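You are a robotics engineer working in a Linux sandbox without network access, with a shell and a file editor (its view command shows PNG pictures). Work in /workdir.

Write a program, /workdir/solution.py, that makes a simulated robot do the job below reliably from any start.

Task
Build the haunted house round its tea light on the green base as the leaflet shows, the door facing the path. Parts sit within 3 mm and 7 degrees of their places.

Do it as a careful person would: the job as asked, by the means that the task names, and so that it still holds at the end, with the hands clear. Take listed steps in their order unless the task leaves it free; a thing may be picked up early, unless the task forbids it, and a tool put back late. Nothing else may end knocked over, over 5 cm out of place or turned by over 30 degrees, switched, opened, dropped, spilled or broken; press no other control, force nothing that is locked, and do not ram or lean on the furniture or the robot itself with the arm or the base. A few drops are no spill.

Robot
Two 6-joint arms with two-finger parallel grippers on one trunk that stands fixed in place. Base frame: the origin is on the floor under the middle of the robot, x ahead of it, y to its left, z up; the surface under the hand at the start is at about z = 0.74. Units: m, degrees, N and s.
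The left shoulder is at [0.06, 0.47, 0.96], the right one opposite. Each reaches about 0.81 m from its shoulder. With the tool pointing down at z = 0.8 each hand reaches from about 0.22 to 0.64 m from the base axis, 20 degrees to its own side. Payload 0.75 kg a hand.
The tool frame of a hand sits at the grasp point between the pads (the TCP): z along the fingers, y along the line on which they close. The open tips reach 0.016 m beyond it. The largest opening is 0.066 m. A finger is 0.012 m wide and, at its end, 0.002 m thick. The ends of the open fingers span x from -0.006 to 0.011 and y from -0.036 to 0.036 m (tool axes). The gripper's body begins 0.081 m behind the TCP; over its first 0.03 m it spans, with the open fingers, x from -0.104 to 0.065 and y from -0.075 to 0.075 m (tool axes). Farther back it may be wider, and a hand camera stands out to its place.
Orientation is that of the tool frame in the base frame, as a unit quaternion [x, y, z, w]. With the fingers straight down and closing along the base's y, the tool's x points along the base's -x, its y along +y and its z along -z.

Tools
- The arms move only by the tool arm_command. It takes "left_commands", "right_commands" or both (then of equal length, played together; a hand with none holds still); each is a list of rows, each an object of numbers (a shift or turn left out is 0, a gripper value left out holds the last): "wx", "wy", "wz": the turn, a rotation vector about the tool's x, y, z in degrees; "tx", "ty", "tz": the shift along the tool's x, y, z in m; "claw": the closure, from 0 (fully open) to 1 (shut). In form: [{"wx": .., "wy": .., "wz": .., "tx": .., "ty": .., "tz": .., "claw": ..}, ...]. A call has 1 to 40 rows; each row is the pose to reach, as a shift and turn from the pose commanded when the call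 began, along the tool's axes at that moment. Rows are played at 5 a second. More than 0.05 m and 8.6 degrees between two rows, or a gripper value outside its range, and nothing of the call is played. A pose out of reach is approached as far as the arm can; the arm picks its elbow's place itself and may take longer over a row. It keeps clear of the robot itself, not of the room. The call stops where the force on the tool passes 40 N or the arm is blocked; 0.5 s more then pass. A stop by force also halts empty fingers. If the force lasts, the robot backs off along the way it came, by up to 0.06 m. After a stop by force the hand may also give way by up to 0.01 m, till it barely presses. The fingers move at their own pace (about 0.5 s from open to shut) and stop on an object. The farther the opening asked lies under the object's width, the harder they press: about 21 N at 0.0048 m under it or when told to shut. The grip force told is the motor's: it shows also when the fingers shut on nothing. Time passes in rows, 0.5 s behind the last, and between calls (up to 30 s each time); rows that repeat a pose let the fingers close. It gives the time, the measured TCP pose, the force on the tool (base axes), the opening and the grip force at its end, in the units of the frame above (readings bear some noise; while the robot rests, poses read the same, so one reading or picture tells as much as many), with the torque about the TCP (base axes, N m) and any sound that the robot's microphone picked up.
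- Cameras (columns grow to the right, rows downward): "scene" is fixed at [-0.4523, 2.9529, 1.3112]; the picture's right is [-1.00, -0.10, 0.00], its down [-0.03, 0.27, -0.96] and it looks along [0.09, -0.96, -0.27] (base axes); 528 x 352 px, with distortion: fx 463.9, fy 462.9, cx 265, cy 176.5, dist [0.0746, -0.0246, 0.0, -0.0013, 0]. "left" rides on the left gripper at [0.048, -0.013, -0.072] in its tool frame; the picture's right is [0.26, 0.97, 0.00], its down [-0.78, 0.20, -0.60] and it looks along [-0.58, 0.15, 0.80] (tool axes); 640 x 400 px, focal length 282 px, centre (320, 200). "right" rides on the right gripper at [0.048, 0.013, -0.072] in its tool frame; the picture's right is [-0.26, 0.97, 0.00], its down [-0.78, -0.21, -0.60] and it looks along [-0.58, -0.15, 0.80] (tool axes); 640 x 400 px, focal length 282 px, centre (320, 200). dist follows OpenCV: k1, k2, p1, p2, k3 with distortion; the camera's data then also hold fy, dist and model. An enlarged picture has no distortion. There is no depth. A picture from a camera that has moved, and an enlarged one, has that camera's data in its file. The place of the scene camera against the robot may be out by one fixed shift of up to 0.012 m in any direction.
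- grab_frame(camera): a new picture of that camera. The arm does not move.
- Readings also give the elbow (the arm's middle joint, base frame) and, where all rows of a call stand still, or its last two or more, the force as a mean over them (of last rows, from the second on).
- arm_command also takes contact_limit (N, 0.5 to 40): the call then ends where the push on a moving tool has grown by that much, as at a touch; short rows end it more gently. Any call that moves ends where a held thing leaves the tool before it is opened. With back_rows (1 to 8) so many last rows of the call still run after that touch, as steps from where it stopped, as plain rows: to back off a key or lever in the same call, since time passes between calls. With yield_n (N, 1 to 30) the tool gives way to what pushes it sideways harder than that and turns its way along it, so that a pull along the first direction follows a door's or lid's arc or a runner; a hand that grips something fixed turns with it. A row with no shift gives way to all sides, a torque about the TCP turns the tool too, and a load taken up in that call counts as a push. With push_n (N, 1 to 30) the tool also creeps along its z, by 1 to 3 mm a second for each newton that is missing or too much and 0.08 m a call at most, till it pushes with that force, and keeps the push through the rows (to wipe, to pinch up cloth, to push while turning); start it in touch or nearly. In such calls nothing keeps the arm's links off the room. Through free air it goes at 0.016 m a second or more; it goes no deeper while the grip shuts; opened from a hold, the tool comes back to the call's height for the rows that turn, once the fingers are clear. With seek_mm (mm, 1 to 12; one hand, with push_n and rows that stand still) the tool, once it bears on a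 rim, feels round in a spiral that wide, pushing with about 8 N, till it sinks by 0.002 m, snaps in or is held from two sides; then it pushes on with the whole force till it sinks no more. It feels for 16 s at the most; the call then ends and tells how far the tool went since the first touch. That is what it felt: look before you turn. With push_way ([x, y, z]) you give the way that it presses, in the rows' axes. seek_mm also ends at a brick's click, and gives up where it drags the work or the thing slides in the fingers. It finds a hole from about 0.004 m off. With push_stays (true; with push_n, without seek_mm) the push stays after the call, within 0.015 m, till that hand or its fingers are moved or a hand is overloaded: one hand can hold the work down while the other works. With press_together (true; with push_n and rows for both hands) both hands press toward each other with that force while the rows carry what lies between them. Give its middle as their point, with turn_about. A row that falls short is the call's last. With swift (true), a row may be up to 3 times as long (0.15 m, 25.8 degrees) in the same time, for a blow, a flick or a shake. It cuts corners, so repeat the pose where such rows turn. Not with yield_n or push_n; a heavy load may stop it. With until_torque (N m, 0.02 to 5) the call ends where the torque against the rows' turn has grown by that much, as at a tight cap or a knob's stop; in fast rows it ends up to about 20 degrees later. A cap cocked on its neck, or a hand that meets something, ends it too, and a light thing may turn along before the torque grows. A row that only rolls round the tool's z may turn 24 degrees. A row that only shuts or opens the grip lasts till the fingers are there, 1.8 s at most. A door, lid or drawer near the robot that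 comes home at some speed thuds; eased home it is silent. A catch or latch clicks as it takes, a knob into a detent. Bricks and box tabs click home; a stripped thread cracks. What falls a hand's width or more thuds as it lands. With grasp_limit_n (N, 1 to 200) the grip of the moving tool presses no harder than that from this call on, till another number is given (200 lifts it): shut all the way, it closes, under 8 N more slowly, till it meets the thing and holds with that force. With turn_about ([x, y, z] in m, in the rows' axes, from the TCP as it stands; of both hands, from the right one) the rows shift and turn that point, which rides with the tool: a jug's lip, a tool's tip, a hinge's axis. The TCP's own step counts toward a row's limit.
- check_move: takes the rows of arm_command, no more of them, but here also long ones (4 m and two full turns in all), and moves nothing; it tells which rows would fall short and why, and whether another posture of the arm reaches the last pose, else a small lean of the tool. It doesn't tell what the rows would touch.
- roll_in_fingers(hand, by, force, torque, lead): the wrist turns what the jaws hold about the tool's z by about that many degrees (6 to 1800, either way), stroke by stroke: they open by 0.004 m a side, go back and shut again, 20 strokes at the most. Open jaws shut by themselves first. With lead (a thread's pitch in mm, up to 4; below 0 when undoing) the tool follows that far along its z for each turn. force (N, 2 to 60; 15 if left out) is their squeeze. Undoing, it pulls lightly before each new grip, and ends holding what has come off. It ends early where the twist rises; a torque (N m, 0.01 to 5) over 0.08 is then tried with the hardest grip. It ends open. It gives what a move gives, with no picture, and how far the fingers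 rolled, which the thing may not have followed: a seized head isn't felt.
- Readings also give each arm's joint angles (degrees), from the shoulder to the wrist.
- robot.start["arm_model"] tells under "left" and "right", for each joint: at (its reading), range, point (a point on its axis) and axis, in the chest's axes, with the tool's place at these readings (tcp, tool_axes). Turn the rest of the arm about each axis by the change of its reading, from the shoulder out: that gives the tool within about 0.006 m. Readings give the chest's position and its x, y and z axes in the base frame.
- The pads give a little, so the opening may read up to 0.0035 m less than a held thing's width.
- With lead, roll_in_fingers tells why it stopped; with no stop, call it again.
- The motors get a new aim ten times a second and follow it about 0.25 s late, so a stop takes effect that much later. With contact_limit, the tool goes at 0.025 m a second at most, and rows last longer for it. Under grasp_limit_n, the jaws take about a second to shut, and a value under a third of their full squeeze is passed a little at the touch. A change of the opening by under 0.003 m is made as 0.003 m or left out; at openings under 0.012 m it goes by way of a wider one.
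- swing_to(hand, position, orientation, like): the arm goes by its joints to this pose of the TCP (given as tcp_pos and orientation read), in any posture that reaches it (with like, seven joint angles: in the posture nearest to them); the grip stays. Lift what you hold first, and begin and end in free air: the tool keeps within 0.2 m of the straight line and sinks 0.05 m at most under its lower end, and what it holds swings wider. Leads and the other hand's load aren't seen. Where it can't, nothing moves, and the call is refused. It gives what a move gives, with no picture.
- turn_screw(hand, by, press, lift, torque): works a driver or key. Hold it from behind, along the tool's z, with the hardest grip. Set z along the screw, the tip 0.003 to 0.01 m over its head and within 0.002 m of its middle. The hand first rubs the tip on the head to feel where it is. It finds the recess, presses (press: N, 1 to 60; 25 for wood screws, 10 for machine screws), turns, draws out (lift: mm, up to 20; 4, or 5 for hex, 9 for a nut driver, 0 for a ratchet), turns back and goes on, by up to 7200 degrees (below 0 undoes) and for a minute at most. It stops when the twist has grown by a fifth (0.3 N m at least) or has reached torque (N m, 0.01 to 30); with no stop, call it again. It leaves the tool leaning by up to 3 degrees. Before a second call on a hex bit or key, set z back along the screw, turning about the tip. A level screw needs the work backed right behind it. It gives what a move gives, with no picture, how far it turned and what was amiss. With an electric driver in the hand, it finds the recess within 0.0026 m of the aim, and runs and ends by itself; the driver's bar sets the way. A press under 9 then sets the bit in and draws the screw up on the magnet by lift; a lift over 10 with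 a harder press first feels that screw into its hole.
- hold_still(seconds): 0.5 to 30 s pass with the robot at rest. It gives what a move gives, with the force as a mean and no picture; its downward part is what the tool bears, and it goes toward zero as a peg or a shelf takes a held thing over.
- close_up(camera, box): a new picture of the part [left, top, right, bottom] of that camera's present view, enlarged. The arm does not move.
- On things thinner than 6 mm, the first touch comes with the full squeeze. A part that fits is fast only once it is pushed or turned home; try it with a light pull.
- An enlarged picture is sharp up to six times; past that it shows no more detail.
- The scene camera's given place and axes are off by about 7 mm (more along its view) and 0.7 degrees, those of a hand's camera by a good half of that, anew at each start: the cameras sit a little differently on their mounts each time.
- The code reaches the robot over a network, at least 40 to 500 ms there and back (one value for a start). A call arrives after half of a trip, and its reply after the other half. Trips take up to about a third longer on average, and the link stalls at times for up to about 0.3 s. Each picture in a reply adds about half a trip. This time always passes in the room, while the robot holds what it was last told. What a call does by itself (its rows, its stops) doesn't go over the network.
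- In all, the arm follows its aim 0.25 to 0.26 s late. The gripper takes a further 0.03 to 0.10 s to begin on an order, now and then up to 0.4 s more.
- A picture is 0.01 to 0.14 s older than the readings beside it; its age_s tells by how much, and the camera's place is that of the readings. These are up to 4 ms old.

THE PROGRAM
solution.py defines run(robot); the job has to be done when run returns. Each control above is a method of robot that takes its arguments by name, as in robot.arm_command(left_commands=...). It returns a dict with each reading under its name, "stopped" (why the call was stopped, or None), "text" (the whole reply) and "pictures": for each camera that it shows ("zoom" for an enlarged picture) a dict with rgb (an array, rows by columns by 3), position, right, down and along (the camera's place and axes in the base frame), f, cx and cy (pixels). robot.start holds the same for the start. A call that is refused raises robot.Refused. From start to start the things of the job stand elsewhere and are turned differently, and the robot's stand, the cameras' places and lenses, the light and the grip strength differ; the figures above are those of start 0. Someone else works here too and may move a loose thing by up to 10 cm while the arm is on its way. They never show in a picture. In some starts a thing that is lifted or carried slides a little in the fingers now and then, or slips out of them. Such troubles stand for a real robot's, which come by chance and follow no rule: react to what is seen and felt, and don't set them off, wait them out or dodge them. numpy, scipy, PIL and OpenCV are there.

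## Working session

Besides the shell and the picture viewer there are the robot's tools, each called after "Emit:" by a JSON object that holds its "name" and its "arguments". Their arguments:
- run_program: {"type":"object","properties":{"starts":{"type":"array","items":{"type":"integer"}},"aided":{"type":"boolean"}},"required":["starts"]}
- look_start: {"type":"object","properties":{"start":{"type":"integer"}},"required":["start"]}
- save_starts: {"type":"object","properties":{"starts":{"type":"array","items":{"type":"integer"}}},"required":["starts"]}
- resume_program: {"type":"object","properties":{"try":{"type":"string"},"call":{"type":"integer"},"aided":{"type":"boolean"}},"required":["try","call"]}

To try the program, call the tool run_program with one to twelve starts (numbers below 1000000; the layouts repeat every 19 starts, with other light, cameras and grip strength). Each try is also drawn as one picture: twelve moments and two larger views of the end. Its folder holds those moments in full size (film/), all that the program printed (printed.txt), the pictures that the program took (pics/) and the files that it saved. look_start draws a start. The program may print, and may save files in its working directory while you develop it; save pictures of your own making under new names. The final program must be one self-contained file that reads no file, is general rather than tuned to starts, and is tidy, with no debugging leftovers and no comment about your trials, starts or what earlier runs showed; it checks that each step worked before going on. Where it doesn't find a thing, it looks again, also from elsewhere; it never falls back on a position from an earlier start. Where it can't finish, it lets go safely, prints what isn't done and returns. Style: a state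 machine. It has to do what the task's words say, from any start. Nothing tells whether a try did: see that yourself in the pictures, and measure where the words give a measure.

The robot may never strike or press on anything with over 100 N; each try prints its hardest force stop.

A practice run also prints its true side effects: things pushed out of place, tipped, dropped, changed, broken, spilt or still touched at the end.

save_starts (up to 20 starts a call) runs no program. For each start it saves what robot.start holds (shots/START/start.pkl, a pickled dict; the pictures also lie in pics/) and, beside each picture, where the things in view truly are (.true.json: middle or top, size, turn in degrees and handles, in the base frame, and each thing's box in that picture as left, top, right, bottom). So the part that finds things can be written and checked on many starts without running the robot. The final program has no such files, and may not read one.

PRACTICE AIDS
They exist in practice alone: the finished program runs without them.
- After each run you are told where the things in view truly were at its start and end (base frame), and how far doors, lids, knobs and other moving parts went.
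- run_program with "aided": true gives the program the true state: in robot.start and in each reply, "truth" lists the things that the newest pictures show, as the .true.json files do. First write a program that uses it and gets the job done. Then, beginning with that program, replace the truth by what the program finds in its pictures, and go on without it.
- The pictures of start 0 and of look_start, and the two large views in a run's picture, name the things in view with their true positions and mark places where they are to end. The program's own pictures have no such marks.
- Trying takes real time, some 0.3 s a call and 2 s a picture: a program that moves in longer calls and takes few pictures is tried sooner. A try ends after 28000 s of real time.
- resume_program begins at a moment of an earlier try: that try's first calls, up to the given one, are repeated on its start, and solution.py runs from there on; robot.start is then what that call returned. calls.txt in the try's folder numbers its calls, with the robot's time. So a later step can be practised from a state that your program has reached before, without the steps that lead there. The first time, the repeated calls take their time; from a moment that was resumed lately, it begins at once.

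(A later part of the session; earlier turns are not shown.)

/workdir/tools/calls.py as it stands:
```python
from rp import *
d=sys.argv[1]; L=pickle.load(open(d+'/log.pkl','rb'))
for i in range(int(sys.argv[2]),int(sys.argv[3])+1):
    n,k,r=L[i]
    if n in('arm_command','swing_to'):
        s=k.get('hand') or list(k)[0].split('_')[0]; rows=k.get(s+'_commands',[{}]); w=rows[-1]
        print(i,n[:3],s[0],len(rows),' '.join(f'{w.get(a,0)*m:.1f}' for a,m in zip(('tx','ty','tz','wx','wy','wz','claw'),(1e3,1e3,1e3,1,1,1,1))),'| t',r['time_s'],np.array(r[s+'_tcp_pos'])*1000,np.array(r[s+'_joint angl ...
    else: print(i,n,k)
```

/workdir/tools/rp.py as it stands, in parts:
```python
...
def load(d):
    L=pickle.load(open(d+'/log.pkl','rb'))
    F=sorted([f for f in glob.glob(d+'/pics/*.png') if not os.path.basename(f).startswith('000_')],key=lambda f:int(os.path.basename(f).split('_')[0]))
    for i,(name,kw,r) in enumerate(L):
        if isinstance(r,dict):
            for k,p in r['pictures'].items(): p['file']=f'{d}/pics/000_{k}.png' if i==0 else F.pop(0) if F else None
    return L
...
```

```bash
cd /workdir/tools; sed -n '/^ 14[0-9]/,/^ 16[5-9]/p' ../runs/027_start105/trace.txt | cut -c1-200; python3 calls.py ../runs/027_start105 152 159 | cut -c1-200; python3 - <<'E'
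import pickle
L=pickle.load(open('/workdir/runs/027_start105/log.pkl','rb')); print(L[155][2]['text'][:700])
L=pickle.load(open('/workdir/runs/027_start111/log.pkl','rb')); print(L[483][2]['text'][:500])
print([ (j['at'],j['range']) for j in L[0][2]['arm_model']['left']['joints']] if 'joints' in L[0][2]['arm_model']['left'] else L[0][2]['arm_model']['left'])
E
sed -n 1,66p ../src/c_body.py; sed -n '/^ 5[3-6][0-9]/,/^ 590/p' ../runs/027_start103/trace.txt | cut -c1-160 | head -40
```

```text
 140    fit base: s0.93 n894 d[1.1 -0.2 0.1][-0.0 0.0 -0.1]
 140    fit base: s0.96 n666 d[-0.0 0.0 0.0][-0.1 0.0 -0.0]
 140    fit post: s0.74 n231 d[-0.0 0.1 2.3][-0.0 0.4 0.3]
 140    gauge 11
 140 == choose t=346 cpu=83
 140 == approach t=346 cpu=83 post right cost 0.13 tilt 30 w 16+11 at [640.8 -168.6 743.9] -75 to [348.8 116.4 744.1]
 143    fit post holder: s0.81 n498 d[0.3 -1.4 -0.0][-0.0 0.0 0.2]
 143    refit post holder True [566.5 -120.4 740.0] -75.0 lean 0.0
 143 == grasp t=360 cpu=85
 149    homed [-0.78 -1.04 -1.96] in 2
 152    homed [-0.21 0.35 0.40] in 3
 153 == carry t=375 cpu=85 width 15.2
 156 SETBACK the arm fell short
 156 == recover t=388 cpu=86
 159 == choose t=392 cpu=86
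 159 == carry t=392 cpu=86 width 15.2
 161 == aim t=403 cpu=86 width 15.2
 163    fit post: s0.87 n226 d[1.1 1.5 0.0][1.4 -1.0 0.4]
 163    fit base: s0.93 n748 d[-0.2 -0.2 0.2][-0.0 0.0 0.1]
 163 == insert t=403 cpu=86
 174    lower e10 left 0.6 n10 [0.0 -0.3 6.9]0.9 [1.3 0.9 5.0]0.5 [0.4 -0.0 4.1]0.3 [1.0 0.8 3.9]1.4 [0.9 0.8 1.9]0.6 [0.1 -0.6 1.1]0.0 [0.1 -0.5 1.0]0.5 [0.2 -0.4 -1.2]0.9 [0.1 -0.3 -2.7]0.8 [0.3 -0.
 174 == release t=416 cpu=86
 177 == check t=422 cpu=86
 179    fit base: s0.93 n1135 d[0.0 0.4 0.3][0.1 0.1 -0.1]
 179    fit base: s0.95 n901 d[-0.0 0.0 0.2][-0.0 0.1 -0.0]
 179    fit post: s0.84 n224 d[-0.2 -0.1 -0.2][0.0 0.2 -0.0]
 179    gauge 11
 179 == choose t=422 cpu=86
 179 == approach t=422 cpu=87 post right cost 0.19 tilt 30 w 16+11 at [628.0 -126.8 743.9] -75 to [341.1 45.0 744.2]
 183    fit post holder: s0.81 n428 d[-0.9 -1.0 0.1][0.0 0.1 -0.2]
 183    refit post holder True [565.3 -119.8 740.1] -75.1 lean 0.1
 183 == grasp t=437 cpu=88
 187    homed [-0.20 0.21 -1.17] in 0
 189    homed [-0.47 0.61 0.19] in 2
 190 == carry t=448 cpu=88 width 15.2
 193 == aim t=469 cpu=89 width 15.2
 195    fit post: s0.85 n218 d[-0.3 0.5 -0.5][0.5 -0.0 -0.1]
 195    fit base: s0.90 n895 d[-0.1 -0.4 0.4][0.0 0.1 0.0]
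 195 == insert t=469 cpu=89
 205    lower e10 left -0.1 n9 [0.2 -0.6 8.5]2.1 [0.1 -0.8 4.8]1.5 [0.6 -0.0 2.1]0.6 [0.5 0.1 0.1]0.7 [0.4 0.0 -0.7]1.4 [0.2 -0.4 -1.2]-1.3 [-0.1 -0.6 -1.4]0.9 [0.1 0.0 -3.3]2.1 [0.2 0.3 -10.1]7.9
 205 == release t=480 cpu=89
 208 == check t=487 cpu=89
 210    fit base: s0.90 n1259 d[-0.2 0.2 0.4][-0.1 0.1 0.0]
 210    fit base: s0.92 n1035 d[-0.0 -0.0 0.3][-0.0 0.0 -0.0]
 210    fit post: s0.78 n220 d[0.1 0.1 0.1][0.0 -0.0 -0.6]
 210    gauge 11
 210 == choose t=487 cpu=89
 210 == approach t=487 cpu=89 post right cost 0.32 tilt 50 w 16+11 at [604.2 -41.1 744.0] -75 to [412.5 37.5 744.2]
 213    fit post holder: s0.87 n228 d[0.1 -1.1 -0.4][0.1 0.1 -0.3]
 213    refit post holder True [564.3 -120.2 739.5] -75.4 lean 0.2
 213 == grasp t=497 cpu=91
 217    homed [-1.02 0.93 -1.04] in 0
 222    homed [0.39 0.72 0.03] in 5
 223 == carry t=511 cpu=91 width 15.2
 225 == aim t=517 cpu=91 width 15.2
 227    fit post: s0.86 n284 d[0.4 1.2 0.6][0.7 -0.4 0.7]
 227    fit base: s0.93 n927 d[0.4 0.4 -0.3][0.0 0.0 0.2]
 227 == insert t=517 cpu=91
 238    lower e10 left 0.1 n10 [-2.4 -0.4 6.6]1.5 [-0.3 -0.4 3.6]0.9 [0.2 0.3 1.7]0.8 [0.5 0.9 -0.0]1.8 [0.4 0.6 -0.1]0.2 [0.1 -0.5 -0.8]-0.2 [-0.2 -0.3 -1.8]0.5 [0.0 -0.2 -2.1]1.6 [0.1 -0.1 -7.3]1.3 
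 238 == release t=530 cpu=91
 241 == check t=536 cpu=91
 243    fit base: s0.92 n1373 d[0.3 -0.4 -0.1][0.0 0.1 0.1]
 243    fit base: s0.93 n1065 d[-0.2 0.6 -0.4][0.0 0.1 0.1]
 243    fit post: s0.88 n298 d[0.2 0.6 -0.4][-0.0 -0.1 -0.3]
 243    gauge 11
 243 == choose t=536 cpu=92
 243 == approach t=536 cpu=93 window wall left cost 0.00 tilt 0 w 5+11 at [362.2 298.1 744.5] -82 to [376.8 40.9 753.8]
 246    fit wall holder: s0.86 n608 d[-0.7 0.7 0.6][0.1 0.1 0.1]
 246    refit wall holder True [378.7 301.1 740.6] -81.8 lean 0.1
 246 == grasp t=550 cpu=93
 249    homed [0.90 -0.86 1.12] in 0
 252    homed [-0.23 0.44 -0.75] in 3
 253 == carry t=560 cpu=93 width 3.6
 256 == aim t=580 cpu=94 width 3.6
 258    fit window wall: s0.86 n222 d[0.6 -0.0 0.5][0.0 -0.5 -0.0]
 258    fit base: s0.92 n1232 d[-1.5 0.4 0.5][-0.0 0.1 -0.3]
 258 == insert t=580 cpu=94
 276    lower e66 left 0.6 n17 [0.5 0.7 6.2]-0.3 [1.1 -0.6 5.0]0.4 [0.6 0.6 4.0]1.1 [0.5 0.4 3.1]1.0 [0.6 0.2 2.9]1.0 [1.1 -0.3 0.1]-0.6 [1.0 -0.3 -0.1]-0.6 [0.1 0.8 -0.1]0.1 [0.4 0.4 -0.2]0.9 [0.9 -0
 276 == release t=602 cpu=94
 279 == check t=607 cpu=94
 281    fit base: s0.90 n1275 d[0.0 -0.2 0.2][-0.0 -0.0 0.1]
 281    fit base: s0.90 n1249 d[0.0 0.0 0.2][-0.0 0.0 0.0]
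 281    fit window wall: s0.71 n157 d[0.1 4.7 0.1][4.0 0.2 0.1]
 281    gauge 10
 283    fit base: s0.91 n1952 d[0.0 -0.0 0.2][-0.0 -0.0 0.0]
 283    fit base: s0.90 n1928 d[-0.0 -0.0 0.2][-0.0 -0.0 0.0]
 283    fit window wall: s0.74 n258 d[0.4 4.8 0.2][4.1 0.0 0.1]
 283    gauge 10
 285    fit base: s0.92 n2939 d[-0.0 0.0 0.3][-0.0 0.0 -0.0]
 285    fit base: s0.89 n2927 d[0.0 -0.0 0.2][-0.0 0.0 0.0]
 285    fit window wall: s0.72 n322 d[0.5 2.8 -0.0][2.3 -0.0 0.1]
 285    gauge 11
 285 == choose t=614 cpu=96
 285 == approach t=614 cpu=97 window wall left cost 0.00 tilt 0 w 5+11 at [394.5 303.6 744.4] -82 to [384.8 113.9 754.2]
 287    fit wall holder: s0.81 n470 d[1.1 -0.0 0.6][0.2 -0.4 -0.2]
 287    refit wall holder True [378.8 300.0 740.6] -82.0 lean 0.4
 287 == grasp t=619 cpu=97
 290    homed [1.01 -0.99 2.03] in 0
 293    homed [-0.29 0.41 -0.44] in 3
 294 == carry t=630 cpu=97 width 3.6
 296 == aim t=638 cpu=98 width 3.6
 298    fit window wall: s0.85 n196 d[-0.5 -0.3 0.3][-0.1 0.3 0.1]
 298    fit base: s0.89 n956 d[0.6 0.1 0.5][-0.0 -0.0 -0.0]
 298 == insert t=638 cpu=98
 314    lower e66 left 0.7 n15 [0.3 -0.8 10.6]1.5 [1.1 -0.1 5.4]1.6 [0.6 0.3 2.3]-0.6 [0.3 0.9 0.2]0.2 [0.8 0.7 0.3]0.3 [0.1 -0.2 0.0]0.5 [-0.7 0.6 -0.7]-0.6 [-0.5 0.3 -1.2]0.8 [-0.4 -0.8 -2.0]1.1 [-1
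 314 == release t=658 cpu=98
 317 == check t=662 cpu=98
 319    fit base: s0.90 n1161 d[-0.0 -0.2 0.4][0.1 -0.1 -0.0]
 319    fit base: s0.90 n1163 d[0.0 0.0 0.4][0.1 -0.0 0.0]
 319    fit window wall: s0.65 n134 d[-3.1 -0.5 3.7][0.1 -0.2 0.1]
 319    gauge 10
 321    fit base: s0.90 n1927 d[-0.0 -0.0 0.4][0.0 -0.0 -0.0]
 321    fit base: s0.90 n1929 d[0.0 -0.0 0.4][0.0 -0.0 -0.0]
 321    fit window wall: s0.53 n255 d[-1.9 2.8 1.7][2.0 1.8 -0.8]
 321    gauge 00
 323    fit base: s0.91 n2644 d[0.0 0.0 0.4][0.0 -0.0 0.0]
 323    fit base: s0.91 n2643 d[0.0 0.0 0.5][0.0 -0.0 -0.0]
 323    fit window wall: s0.90 n323 d[0.2 -0.2 -0.0][-0.1 0.0 0.1]
 323    gauge 11
 323 == choose t=670 cpu=100
 323 == approach t=670 cpu=100 window wall left cost 0.00 tilt 0 w 5+11 at [427.1 307.0 744.2] -82 to [416.5 73.6 754.5]
 325    fit wall holder: s0.71 n402 d[-0.6 0.5 0.8][0.1 0.2 -0.2]
 325    refit wall holder True [379.2 300.9 740.9] -82.2 lean 0.4
 325 == grasp t=678 cpu=102
 329    homed [1.02 -0.08 0.94] in 0
 331    homed [0.21 0.49 1.38] in 2
 332 == carry t=690 cpu=102 width 3.6
 334 == aim t=697 cpu=102 width 3.6
 336    fit window wall: s0.89 n197 d[0.6 0.5 -0.1][0.1 -0.5 -1.0]
 336    fit base: s0.88 n1091 d[-0.2 0.4 0.1][-0.0 0.0 -0.1]
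 336 == insert t=697 cpu=102
 349    lower e66 left 0.5 n12 [1.1 -0.3 7.9]2.8 [0.7 -0.3 4.9]-1.2 [0.9 -0.6 3.9]0.7 [0.5 -0.3 3.6]-0.5 [0.6 -0.3 3.5]1.1 [-1.2 1.5 -0.8]1.6 [-0.3 0.7 -3.3]-1.0 [0.5 -0.6 -10.3]1.5 [-0.1 0.5 -25.5]1.
 349 == release t=715 cpu=102
 352 == check t=720 cpu=102
 354    fit base: s0.85 n1302 d[-0.1 0.0 0.1][-0.1 0.0 -0.1]
 354    fit base: s0.61 n1269 d[-0.0 -0.0 0.1][-0.1 0.0 -0.0]
 354    fit window wall: s0.69 n154 d[-0.3 1.9 -0.6][1.9 0.0 1.0]
 354    gauge 11
 354 == choose t=720 cpu=103
 354 == approach t=720 cpu=103 door wall left cost 0.00 tilt 0 w 5+11 at [331.1 294.2 743.8] -82 to [345.4 81.7 754.1]
 357    fit wall holder: s0.88 n304 d[1.4 0.6 0.4][-0.2 -0.5 -0.2]
 357    refit wall holder True [380.0 299.6 740.4] -82.3 lean 0.5
 357 == grasp t=731 cpu=105
 361    homed [1.07 -1.24 2.05] in 0
 364    homed [0.43 -0.33 -1.02] in 3
 365 == carry t=743 cpu=105 width 3.6
 367 == aim t=749 cpu=105 width 3.6
 369    fit door wall: s0.82 n219 d[0.3 -0.3 0.4][0.1 0.3 -0.7]
 369    fit base: s0.87 n1084 d[-0.2 -0.6 0.4][-0.0 -0.0 0.2]
 369 == insert t=749 cpu=105
 383    lower e66 left 0.2 n13 [0.5 -0.5 9.7]0.4 [-0.1 0.4 5.5]0.0 [-0.3 0.8 2.4]-0.5 [0.6 -0.1 0.9]-0.2 [0.7 -0.2 0.9]-0.2 [0.2 0.6 -0.3]1.1 [0.5 0.3 -0.6]2.1 [0.2 0.2 -3.6]-0.6 [0.5 -0.4 -11.2]1.1 [
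 383 == release t=767 cpu=106
 386 == check t=772 cpu=106
 388    fit base: s0.85 n1316 d[0.2 0.1 0.4][-0.1 0.0 0.0]
 388    fit base: s0.86 n1336 d[0.1 0.0 0.4][-0.1 0.0 0.0]
 388    fit door wall: s0.84 n129 d[0.3 0.3 -0.2][0.1 0.2 0.5]
 388    gauge 11
 388 == choose t=772 cpu=106
 388 == approach t=772 cpu=106 upper storey left cost 0.00 tilt 0 w 44+11 at [578.2 302.9 739.8] 62 to [380.8 77.7 814.4]
 390    fit upper storey: s0.92 n334 d[-0.7 -0.3 0.8][-0.1 -0.2 -0.1]
 390    refit upper storey True [578.2 302.2 740.6] 61.5 lean 0.1
 390 == grasp t=779 cpu=106
 393    homed [0.63 -0.22 0.86] in 0
 395    homed [0.01 0.20 0.59] in 2
 396 == carry t=788 cpu=106 width 43.2
 399 == aim t=801 cpu=107 width 43.2
 401    fit upper storey: s0.93 n525 d[-0.4 0.0 0.1][0.0 0.1 0.1]
 401    fit base: s0.92 n731 d[0.6 -0.1 0.9][-0.1 -0.1 -0.0]
 401 == insert t=801 cpu=107
 411    lower e6 left 0.5 n9 [-0.2 0.8 8.8]0.6 [-0.1 0.4 5.5]0.8 [0.1 0.1 3.4]1.2 [-0.0 0.4 1.8]1.2 [-0.3 0.6 0.3]0.2 [-0.0 0.8 -1.0]-0.8 [0.5 -0.3 -2.0]1.3 [0.2 0.1 -5.2]-0.2 [0.8 -0.7 -5.5]0.0
 411 == release t=814 cpu=107
 414 == check t=818 cpu=107
 416    fit base: s0.96 n641 d[-0.8 -0.1 0.3][-0.2 -0.1 -0.1]
 416    fit base: s0.96 n647 d[0.2 0.0 0.5][-0.2 0.0 -0.1]
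 416    fit upper storey: s0.91 n587 d[1.0 0.7 0.2][0.2 0.1 0.1]
 416    gauge 11
 416 == choose t=818 cpu=107
 416 == approach t=818 cpu=107 roof left cost 0.04 tilt 20 w 20+11 at [659.7 437.2 739.5] 140 to [381.0 78.2 864.2]
 418    fit roof: s0.88 n311 d[-0.0 0.9 -0.0][-0.2 0.6 -0.2]
 418    refit roof True [659.2 436.5 739.5] 139.7 lean 0.6
 418 == grasp t=825 cpu=108
 422    homed [-0.95 0.83 0.75] in 0
 426    homed [-0.24 0.23 0.35] in 4
 427 == carry t=838 cpu=108 width 18.8
 429 == aim t=848 cpu=109 width 18.8
 431    fit roof: s0.91 n380 d[-0.0 0.5 1.1][1.5 0.6 -0.1]
 431    fit upper storey: s0.95 n324 d[1.3 0.7 -0.0][0.1 -0.0 0.2]
 431 == insert t=848 cpu=109
 443    lower e6 left 0.7 n11 [0.2 1.6 8.5]-0.5 [0.7 0.0 5.8]-0.5 [1.8 -0.6 4.6]0.7 [0.1 0.5 2.3]1.4 [-0.2 0.9 1.0]0.3 [-0.5 0.0 0.8]0.5 [-0.3 -0.3 0.7]0.6 [-0.0 -0.7 -1.5]0.3 [0.1 -0.8 -1.8]0.5 [-0.8
 443 == release t=862 cpu=109
 446 == check t=866 cpu=109
 448    fit upper storey: s0.95 n316 d[-0.1 0.2 -0.3][0.1 -0.0 0.0]
 448    fit upper storey: s0.95 n313 d[-0.6 -0.1 0.8][0.1 0.0 0.0]
 448    fit roof: s0.91 n447 d[-0.1 0.3 1.0][0.2 0.1 -0.0]
 448    gauge 11
 448 == choose t=866 cpu=110
 448 == approach t=866 cpu=110 chimney right cost 0.20 tilt 40 w 15+11 at [428.1 -275.9 740.3] 39 to [384.3 102.8 889.8]
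 451    fit chimney: s0.93 n79 d[-0.1 -0.4 -0.6][-0.2 -0.2 0.1]
 451    refit chimney True [428.3 -276.3 739.7] 39.2 lean 0.5
 451 == grasp t=874 cpu=110
 455    homed [-1.49 -0.76 -0.29] in 0
 457    homed [-0.63 -0.13 0.83] in 2
 458 == carry t=885 cpu=110 width 13.6
 461 == aim t=902 cpu=111 width 13.6
 463    fit chimney: s0.90 n110 d[-0.7 -0.2 -0.3][-0.3 0.5 -0.7]
 463    fit roof: s0.92 n249 d[0.9 1.1 0.1][0.1 0.1 -0.1]
 463 == insert t=902 cpu=111
 478    lower e10 left 11.4 n14 [0.5 -1.1 7.4]-0.2 [0.3 -1.0 2.7]0.5 [0.2 -0.1 2.2]0.0 [0.5 0.3 1.8]1.0 [0.3 0.1 1.2]-0.3 [0.0 -0.7 0.8]-0.5 [0.5 -0.5 0.9]0.7 [0.3 1.4 1.2]1.6 [-1.0 0.6 0.9]-0.8 [-0.9
 479 SETBACK the chimney did not go in
 479 == carry t=921 cpu=111 width 13.6
 480 == aim t=923 cpu=111 width 13.6
 482    fit chimney: s0.88 n117 d[-0.1 0.1 0.2][-0.2 0.2 0.3]
 482    fit roof: s0.86 n255 d[-0.5 -0.5 -0.0][0.1 0.0 -0.0]
 482 == insert t=923 cpu=111
 492    lower e10 left -0.2 n9 [-0.0 -0.3 3.9]1.2 [0.3 -0.4 1.8]-0.8 [0.5 -0.5 -0.2]-0.8 [0.8 0.3 -0.3]1.2 [0.4 0.0 -0.8]-0.7 [-0.2 -0.7 -1.8]0.5 [0.5 -0.1 -2.3]2.6 [0.4 -0.4 -5.1]0.6 [1.1 0.9 -10.2]2
 492 == release t=935 cpu=111
 495 == check t=940 cpu=111
 497    fit roof: s0.89 n441 d[-0.4 0.7 1.0][-0.2 0.1 0.0]
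 497    fit roof: s0.76 n436 d[-0.2 0.0 0.1][-0.0 0.5 -0.0]
 497    fit chimney: s0.75 n138 d[0.2 0.8 1.2][0.8 -0.0 1.0]
 497    gauge 11
 497 == choose t=940 cpu=112
 497 == approach t=940 cpu=112 chimney right cost 0.09 tilt 30 w 15+11 at [411.6 -49.5 740.5] 7 to [380.1 50.9 890.8]
 500    fit chimney: s0.94 n67 d[0.4 0.1 -0.8][0.3 0.0 0.1]
 500    refit chimney True [412.0 -49.4 739.7] 6.6 lean 0.3
 500 == grasp t=953 cpu=113
 503    homed [0.28 -0.56 1.86] in 0
 505    homed [0.50 -0.26 0.31] in 2
 506 == carry t=963 cpu=113 width 13.6
 509 == aim t=984 cpu=114 width 13.6
 511    fit chimney: s0.89 n99 d[1.0 0.0 1.4][-0.3 -0.7 1.0]
 511    fit roof: s0.89 n363 d[0.3 -0.0 0.2][-0.1 0.0 0.0]
 511 == insert t=984 cpu=114
 524    lower e10 left 0.1 n12 [-0.4 -0.2 5.3]1.1 [-0.1 -0.7 2.6]2.1 [0.0 0.2 1.4]-0.8 [-0.1 0.4 0.8]0.9 [-0.2 -0.1 0.3]0.1 [-0.7 -0.6 -1.1]1.6 [0.4 0.3 -0.8]0.5 [0.3 0.4 -1.4]-0.1 [0.2 0.2 -1.4]0.4 [
 524 == release t=999 cpu=114
 527 == check t=1004 cpu=114
 529    fit roof: s0.88 n413 d[-0.6 -0.0 -0.0][-0.0 -0.1 -0.1]
 529    fit roof: s0.67 n410 d[-0.1 0.0 -0.1][0.1 0.6 0.0]
 529    fit chimney: s0.77 n136 d[0.2 1.1 0.5][1.3 -0.8 0.2]
 529    gauge 11
 529 == choose t=1004 cpu=114
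 529 == approach t=1004 cpu=114 bat right cost 0.40 tilt 40 w 8+11 at [574.4 -158.8 743.0] -75 to [382.9 77.1 891.0]
 531    fit post holder: s0.37 n318 d[1.7 1.8 -0.4][-0.2 0.2 -0.0]
 531    refit post holder True [561.6 -122.8 740.0] -74.9 lean 0.3
 531 == grasp t=1010 cpu=116
 535    homed [-2.21 -0.39 -2.68] in 0
 537    homed [0.79 0.34 -0.47] in 2
 538 == carry t=1022 cpu=116 width 7.6
 542 == aim t=1035 cpu=117 width 7.6
 544    fit bat: s0.91 n147 d[0.5 -0.6 -0.5][-0.6 -0.1 0.1]
 544    fit roof: s0.95 n255 d[-0.2 0.0 0.1][0.3 0.0 0.2]
 544 == insert t=1035 cpu=117
 561    lower e10 left 0.6 n16 [-0.3 -0.9 6.8]1.5 [0.2 -0.2 3.7]-0.9 [0.8 0.6 3.3]1.3 [0.4 -0.2 2.4]0.2 [0.8 0.1 2.5]0.7 [0.5 -0.2 2.0]0.3 [0.3 -0.9 1.0]0.1 [-0.1 -1.1 0.7]0.5 [0.1 -0.8 0.8]0.3 [0.2 -
 561 == release t=1053 cpu=117
 564 == check t=1058 cpu=117
 566    fit roof: s0.94 n376 d[-0.7 0.3 0.5][0.1 -0.0 -0.2]
 566    fit roof: s0.79 n370 d[-0.2 0.1 -0.1][-0.1 0.6 0.0]
 566    fit bat: s0.80 n170 d[-0.2 -0.1 -1.0][-0.4 0.5 0.0]
 566    gauge 11
 566 == choose t=1058 cpu=117
 566 == approach t=1058 cpu=117 tree left cost 0.88 tilt 60 w 8+11 at [549.9 -79.5 744.0] -75 to [318.1 151.1 744.3]
 566    no way left [-17 14 72 -37 99 52] [-41 66 48 -69 31 90]
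 571    fit post holder: s0.92 n353 d[-0.3 -0.4 0.2][-0.1 0.1 -0.2]
 571    refit post holder True [561.1 -122.7 740.2] -75.0 lean 0.1
 571 == grasp t=1074 cpu=118
 575    homed [1.28 1.77 -0.42] in 0
 578    homed [0.52 -0.09 -0.08] in 3
 579 == carry t=1089 cpu=118 width 7.2
 582 == aim t=1101 cpu=119 width 7.2
 584    fit tree: s0.80 n175 d[1.9 -0.1 0.1][0.2 0.2 -0.4]
 584    fit base: s0.93 n744 d[0.1 0.6 0.2][-0.1 0.1 -0.1]
 584 == insert t=1101 cpu=119
 594    lower e10 left -0.0 n9 [2.9 -0.8 11.9]1.9 [-0.8 1.4 6.8]1.0 [0.1 0.6 3.2]2.1 [0.6 0.2 2.1]1.8 [0.4 0.5 1.0]2.3 [-0.2 0.5 -1.1]2.4 [0.1 0.5 -3.0]2.0 [-0.2 0.6 -9.0]1.4 [0.1 0.5 -10.0]1.4
 594 == release t=1114 cpu=119
 597 == check t=1119 cpu=119
 599    fit base: s0.94 n746 d[0.1 0.1 0.0][-0.1 0.1 -0.0]
 599    fit base: s0.94 n747 d[0.0 0.0 0.0][-0.1 0.1 0.0]
 599    fit tree: s0.80 n176 d[0.5 -0.1 0.1][-0.1 -0.7 0.3]
 599    gauge 11
 599 == choose t=1119 cpu=119
 599 == approach t=1119 cpu=119 gravestone right cost 0.29 tilt 30 w 8+11 at [490.7 -84.7 744.4] -76 to [304.7 23.7 744.0]
 601    fit post holder: s0.87 n174 d[-1.6 -0.9 -0.0][-0.2 0.0 0.3]
 601    refit post holder True [559.9 -121.3 740.0] -74.8 lean 0.2
 601 == grasp t=1123 cpu=120
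 605    homed [-0.28 -1.45 0.08] in 0
 608    homed [0.55 -0.71 -1.13] in 3
 609 == carry t=1136 cpu=120 width 6.8
 612 == aim t=1145 cpu=120 width 6.8
 614    fit gravestone: s0.88 n63 d[0.5 -0.4 -0.4][-0.7 -0.5 0.5]
 614    fit base: s0.94 n696 d[0.0 -0.5 0.5][-0.3 0.1 0.2]
 614 == insert t=1145 cpu=120
 628    lower e10 left -0.1 n13 [0.6 -0.6 10.7]2.0 [0.3 -0.7 5.5]1.3 [0.7 0.4 3.1]0.5 [0.7 0.9 1.9]1.1 [-0.3 -0.1 1.3]0.5 [-0.6 -0.7 0.7]0.2 [-0.7 -0.1 1.1]1.1 [-0.6 0.4 -0.0]2.0 [-0.5 0.4 -1.5]0.7 [-
 628 == release t=1161 cpu=120
 631 == check t=1168 cpu=120
 633    fit base: s0.71 n675 d[-0.7 0.6 0.3][0.2 -0.3 0.1]
 633    fit base: s0.93 n617 d[0.2 -0.1 -0.1][-0.4 0.1 -0.5]
 633    fit gravestone: s0.91 n49 d[-0.1 0.0 -0.2][0.6 -0.1 1.7]
 633    gauge 11
 633 == choose t=1168 cpu=120
 633 == inspect t=1168 cpu=120
 636    fit base: s0.93 n557 d[0.8 0.3 -1.1][-0.3 -0.0 -0.5]
 636    fit upper storey: s0.76 n356 d[-2.1 0.0 0.5][-0.0 -0.1 -0.2]
 636    fit roof: s0.91 n252 d[0.8 -1.0 -0.8][-0.2 0.0 0.2]
 636    fit base: s0.97 n204 d[-0.1 -0.1 -1.1][-0.1 -0.1 0.1]
 636    fit upper storey: s0.92 n357 d[-0.0 -0.1 -0.0][-0.0 0.0 -0.0]
 636    fit roof: s0.90 n267 d[0.4 -0.1 -0.4][-0.5 -0.0 -0.0]
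 636    fit tea light: s0.00 n0 d[0.0 0.0 0.0][0.0 0.0 0.0]
 636    fit chimney: s0.87 n110 d[0.1 0.7 0.1][-0.4 0.3 0.2]
 636    fit chimney: s0.87 n108 d[0.1 0.6 -0.3][-0.2 0.4 -1.0]
 636    fit door wall: s0.74 n31 d[-1.1 -0.1 -0.3][0.8 -0.6 0.6]
 636    fit window wall: s0.84 n28 d[0.6 -0.0 -0.2][-0.2 0.3 0.3]
 636    fit window wall: s0.87 n67 d[0.3 -0.3 -0.1][0.2 -0.0 -0.1]
 636    fit window wall: s0.76 n13 d[0.0 0.1 -0.0][-0.0 0.2 0.5]
 636    fit post: s0.79 n38 d[0.1 0.3 -0.0][0.2 -0.5 0.7]
 636    fit post: s0.92 n128 d[-0.4 -0.4 -0.0][0.1 0.0 0.2]
 636    fit post: s0.78 n115 d[-0.1 0.2 0.0][0.1 0.0 -0.4]
 636    fit post: s0.95 n106 d[-0.0 0.0 0.0][0.1 -0.1 -0.6]
 636    fit tree: s0.76 n55 d[-0.2 0.1 -0.7][-0.0 0.4 0.1]
 636    fit bat: s0.89 n252 d[0.5 -0.2 -0.4][-0.4 0.1 -0.2]
 636    fit gravestone: s0.94 n105 d[0.1 0.4 0.2][0.9 -0.2 1.8]
 636    gauge 11 11 01 11 11 11 01 11 01 11 11 11 11 11 11 11
 636 == park t=1172 cpu=122
 638 == report t=1184 cpu=122
152 arm r 1 3.6 -0.3 -6.8 0.0 0.0 0.0 0.0 | t 373.7 [ 633.1 -168.5  811.5] [  29.6   51.1   62.3  -10.2   36.5 -157.8] F [ 2.   0.6 -0.4] w 0.0272 0.0  
153 arm r 1 0.0 0.0 0.0 0.0 0.0 0.0 1.0 | t 374.9 [ 632.8 -168.9  811. ] [  29.6   51.1   62.4  -10.3   36.5 -157.7] F [2.3 1.1 0.5] w 0.0152 33.7  
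154 arm r 8 25.7 0.3 -42.3 2.4 3.6 1.6 0.0 | t 377.8 [ 629.4 -171.8  840.5] [  29.    46.3   66.5   -7.6   34.5 -159.3] F [ 5.4  2.7 -1.5] w 0.0152 32.5  
155 arm r 40 -199.3 -76.3 -94.5 -0.9 -19.7 133.4 0.0 | t 386.5 [ 401.  -152.4  823.4] [ 41.2  21.1 117.6  23.6  10.5 -44.6] F [ 2.8  1.5 -2.5] w 0.0152 33.1  
156 swi r 1 0.0 0.0 0.0 0.0 0.0 0.0 0.0 | t 387.5 [ 401.3 -152.8  823.5] [ 41.2  21.1 117.7  22.8  10.3 -43.5] F [-0.5 -1.  -1.1] w 0.0152 33.0  
157 arm l 6 0.7 4.0 -1.5 1.9 -0.5 -0.7 0.0 | t 389.5 [ 484.7  260.  1067.4] [  19.9   23.8   56.7   15.6   99.4 -107. ] F [-5.7  2.2 -2.3] w 0.0656 0.0  
158 arm l 1 0.0 0.0 0.0 0.0 0.0 0.0 0.0 | t 390.4 [ 484.8  259.9 1067.5] [  19.9   23.8   56.6   15.6   99.4 -107. ] F [-5.4  2.  -2.5] w 0.0656 0.1  
159 arm r 6 -18.0 -6.6 -23.8 0.8 -1.1 0.2 0.0 | t 392.4 [ 402.  -151.9  844.9] [ 41.2  18.2 116.8  17.   14.  -37.9] F [ 0.4  0.9 -2.6] w 0.0152 33.3  
time_s: 386.5
left_tcp_pos: [0.483, 0.2598, 1.0606]
left_orientation: [0.896, 0.422, -0.091, 0.104]
left_contact_force: [-0.4, 0.5, -0.3]
left_ft_torque: [0.01, 0.03, 0.0]
left_width: 0.0656
left_grip_force: 0.0
left_joint angles: [19.8, 22.0, 0.0, 60.9, 15.8, 95.7, -108.0]
left_elbow: [0.218, 0.4131, 1.216]
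right_tcp_pos: [0.401, -0.1524, 0.8234]
right_orientation: [-0.506, 0.817, 0.082, 0.262]
right_contact_force: [2.8, 1.5, -2.5]
right_ft_torque: [-0.02, 0.07, 0.02]
right_width: 0.0152
right_grip_force: 33.1
right_joint angles: [41.2, 21.1, 0.0, 117.6, 23.6, 10.5, -44.6]
right_elbow: [0.183, -0.3621, 1.2179]
right joints allow a turn about the tool's z of: [220.0, -130.0]
chest position: 
time_s: 876.4
left_tcp_pos: [0.3125, 0.1361, 0.9241]
left_orientation: [0.573, 0.083, 0.803, -0.141]
left_contact_force: [-0.3, 2.6, 2.2]
left_ft_torque: [0.01, 0.06, -0.02]
left_width: 0.0139
left_grip_force: 29.1
left_joint angles: [79.4, 46.6, 0.0, 105.4, -92.7, 110.5, -31.6]
left_elbow: [0.108, 0.2158, 1.1232]
left hand out of reach, approached as far as the arm can: row 1 (row 1: the arm would meet the robot's body; short by 0.005 m and 0.0 degrees)
right_tcp_pos: [0.2928, -0.1427, 1.0752]

{'at': [50.78, 11.02, 0.0, 76.73, -0.02, 93.1, 50.65], 'range': [[-175.0, 175.0], [-104.0, 70.0], [0.0, 0.0], [2.0, 178.0], [-175.0, 175.0], [-105.0, 126.0], [-175.0, 175.0]], 'point': [[0.06, 0.47, -0.048], [0.06, 0.47, 0.0], [0.06, 0.47, 0.0], [0.1332, 0.3803, 0.2831], [0.2596, 0.2255, 0.2909], [0.3228, 0.1481, 0.2949], [0.3218, 0.1493, 0.1901]], 'axis': [[0.0, 0.0, -1.0], [0.7747, 0.6323, 0.0], [0.0, 0.0, 0.0], [0.7747, 0.6323, 0.0], [-0.6318, 0.7741, -0.0393], [0.7747, 0.6323, 0.0004], [0.009, -0.0117, 0.9999]], 'slides': [False, False, False, False, False, False, False], 'tcp': [0.321, 0.1504, 0.0951], 'tool_axes': [[-1.0, 0.0014, 0.0083], [0.0015, 0.9999, 0.0117], [-0.0082, 0.0117, -0.9999]]}
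from b_shape import *
#---
# ---------------------------------------------------------------- the robot's geometry

SIDES = ('left', 'right')
OUTWARD = {'left': 1, 'right': -1}
SHOULDER = {side: np.array([0.06, 0.47 * OUTWARD[side], 0.96]) for side in SIDES}
UPPER, UPPER_BEND, FORE, HAND = 0.3059, 11.22 * DEG, 0.3, 0.2
MOUNT = {'left': twist(np.r_[0.0483, -0.0129, -0.07245, np.radians([-31.16, -23.97, 72.44])]),
         'right': twist(np.r_[0.0483, 0.0129, -0.07245, np.radians([-25.67, -33.42, 100.85])])}
FOCAL = 282.0
DOWN = np.diag([-1.0, 1.0, -1.0])
WIDEST = 0.066
PAD = np.array([0.003, 0.0, 0.008])             # where the fingers hold, in the tool's frame
FINGER = np.array([[16.4, -2, 8.5, 1], [-20, -14, 15.6, 17.6], [-45, -26, 26, 25], [-75, -26, 26, 25]])
JOINT_RANGE = np.radians([[-130, -90, 32, -168, 12, -168], [130, 69.8, 151, 168, 120, 168]])
JOINT_EASE = np.radians([10, 8, 26, 10, 22, 10])


def ease(q):
    """How well an arm works in these postures: 1 at best, below 0 where it doesn't."""
    return np.minimum((np.minimum(q - JOINT_RANGE[0], JOINT_RANGE[1] - q) / JOINT_EASE).min(-1), 1)


def motion(at, points, axes):
    """The twists, in the frame `at`, of unit turns about these axes: one column each."""
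    R = at[:3, :3]
    return np.c_[np.cross(axes, at[:3, 3] - points) @ R, axes @ R].T


class Chain:
    """An arm's geometry, with the errors of its joints' zeros, its camera's mount and its shoulder."""

    def __init__(self, side, errors=np.zeros(18)):
        self.zeros = errors[:6]
        self.mount = twist(errors[6:12]) @ MOUNT[side]
        self.root = shift(SHOULDER[side]) @ twist(errors[12:])

    def links(self, q):
        """The tool's frame, and for each joint a point on its axis and the axis' direction."""
        q = np.moveaxis(q + self.zeros, -1, 0)
        turned = self.root[:3, :3] @ rz(q[0])
        fore = turned @ ry(q[1] + q[2])
        rolled = fore @ rz(q[3])
        R = rolled @ ry(q[4]) @ rz(q[5])
        elbow = self.root[:3, 3] + (turned @ ry(q[1] + UPPER_BEND))[..., 2] * UPPER
        wrist = elbow + fore[..., 2] * FORE
        shoulder = np.broadcast_to(self.root[:3, 3], wrist.shape)
        axes = [turned[..., 2], turned[..., 1], turned[..., 1], fore[..., 2], rolled[..., 1], R[..., 2]]
        return (frame(R, wrist + HAND * R[..., 2]),
                np.stack([shoulder, shoulder, elbow, wrist, wrist, wrist], -2), np.stack(axes, -2))

    def tool(self, q):
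        return self.links(q)[0]

    def joints(self, T):
        """Joint angles for tool frames, elbow up; the arm is stretched out where it can't reach."""
        T = inv(self.root) @ T
        w = T[..., :3, 3] - HAND * T[..., :3, 2]
        bend = np.arccos(np.clip(((w * w).sum(-1) - UPPER ** 2 - FORE ** 2) / (2 * UPPER * FORE), -1, 1))
        turn = np.arctan2(w[..., 1], w[..., 0])
        lift = np.arctan2(norm(w[..., :2]), w[..., 2]) - np.arctan2(FORE * np.sin(bend), UPPER + FORE * np.cos(bend))
        M = ry(-lift - bend) @ rz(-turn) @ T[..., :3, :3]
        return np.stack([turn, lift - UPPER_BEND, bend + UPPER_BEND, np.arctan2(M[..., 1, 2], M[..., 0, 2]),
                         lean_of(M), np.arctan2(M[..., 2, 1], -M[..., 2, 0])], -1) - self.zeros

 531    fit roof: s0.88 n379 d[-0.5 0.2 0.9][-0.3 -0.1 -0.3]
 531    fit roof: s0.49 n365 d[-0.2 -0.2 0.1][-0.4 0.8 -0.2]
 531    fit bat: s0.60 n208 d[0.4 -0.1 -0.5][0.6 -1.0 -0.3]
 531    gauge 01
 533    fit roof: s0.91 n701 d[0.0 0.0 0.1][0.0 0.0 -0.1]
 533    fit roof: s0.69 n697 d[0.1 -0.1 0.0][-0.2 0.2 -0.2]
 533    fit bat: s0.77 n376 d[-0.6 -0.5 -1.3][0.3 -0.2 -0.1]
 533    gauge 11
 533 == choose t=999 cpu=101
 533 == approach t=999 cpu=101 gravestone right cost 0.95 tilt 20 w 8+11 at [338.9 -68.4 744.8] -81 to [280.8 100.8 743.2]
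 536    fit post holder: s0.87 n407 d[0.4 -0.3 0.7][0.1 -0.1 -0.1]
 536    refit post holder True [404.3 -114.7 740.8] -81.5 lean 0.2
 536 == grasp t=1006 cpu=101
 539    homed [0.74 -0.65 2.19] in 0
 542    homed [-0.02 -0.87 -0.93] in 3
 543 == carry t=1017 cpu=102 width 6.9
 546 == aim t=1027 cpu=102 width 6.9
 548    fit gravestone: s0.87 n117 d[-1.8 0.2 -2.4][0.1 1.5 0.8]
 548    fit base: s0.74 n529 d[-0.8 2.6 1.0][0.0 0.1 -0.2]
 548    fit gravestone: s0.87 n115 d[-1.9 0.2 -2.3][0.2 1.7 0.9]
 548    fit base: s0.74 n529 d[-0.8 2.6 1.0][0.0 0.1 -0.2]
 548 == insert t=1027 cpu=102
 564    lower e10 left 7.6 n15 [-0.2 -2.3 7.9]0.4 [0.5 0.1 3.9]-0.2 [0.5 0.4 2.4]1.1 [0.4 0.2 2.1]-0.3 [0.5 1.0 1.1]0.6 [0.4 0.9 0.9]0.4 [0.1 -1.2 0.4]0.4 [0.2 
 565 SETBACK the gravestone did not go in
 565 == carry t=1050 cpu=102 width 6.9
 567 == aim t=1054 cpu=102 width 6.9
 569    fit gravestone: s0.85 n115 d[-0.2 0.1 -0.4][0.5 2.0 0.1]
 569    fit base: s0.75 n549 d[0.3 -0.2 0.4][0.1 0.0 0.2]
 569    fit gravestone: s0.88 n118 d[0.5 0.0 0.7][0.4 1.7 -0.4]
 569    fit base: s0.57 n566 d[0.5 -0.2 0.3][-0.3 -0.5 0.1]
 572    fit gravestone: s0.86 n123 d[1.2 0.6 -1.7][-0.5 -2.8 -0.2]
 572    fit base: s0.51 n954 d[-0.1 0.7 -0.6][0.7 -0.8 -0.7]
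 572    fit base: s0.52 n695 d[1.0 0.9 -0.1][0.8 -1.1 -0.9]
 572    refit base True [360.1 100.6 739.9] -139.0 lean 0.2
 572    fit gravestone: s0.86 n123 d[1.9 0.5 -0.3][-0.3 -2.6 -0.3]
 572    fit base: s0.94 n989 d[0.3 0.2 0.7][0.1 -0.1 -0.1]
 572 == insert t=1059 cpu=105
 583    lower e10 left 7.3 n10 [0.3 -0.3 7.8]1.4 [-0.2 -2.0 2.4]1.3 [0.7 0.4 2.2]1.0 [0.3 1.3 1.9]-0.2 [0.1 0.3 1.8]0.9 [0.1 0.6 1.8]0.6 [-0.3 -0.5 -1.8]1.5 [0.
 584 SETBACK the gravestone did not go in
 584 == carry t=1080 cpu=105 width 7.3
```

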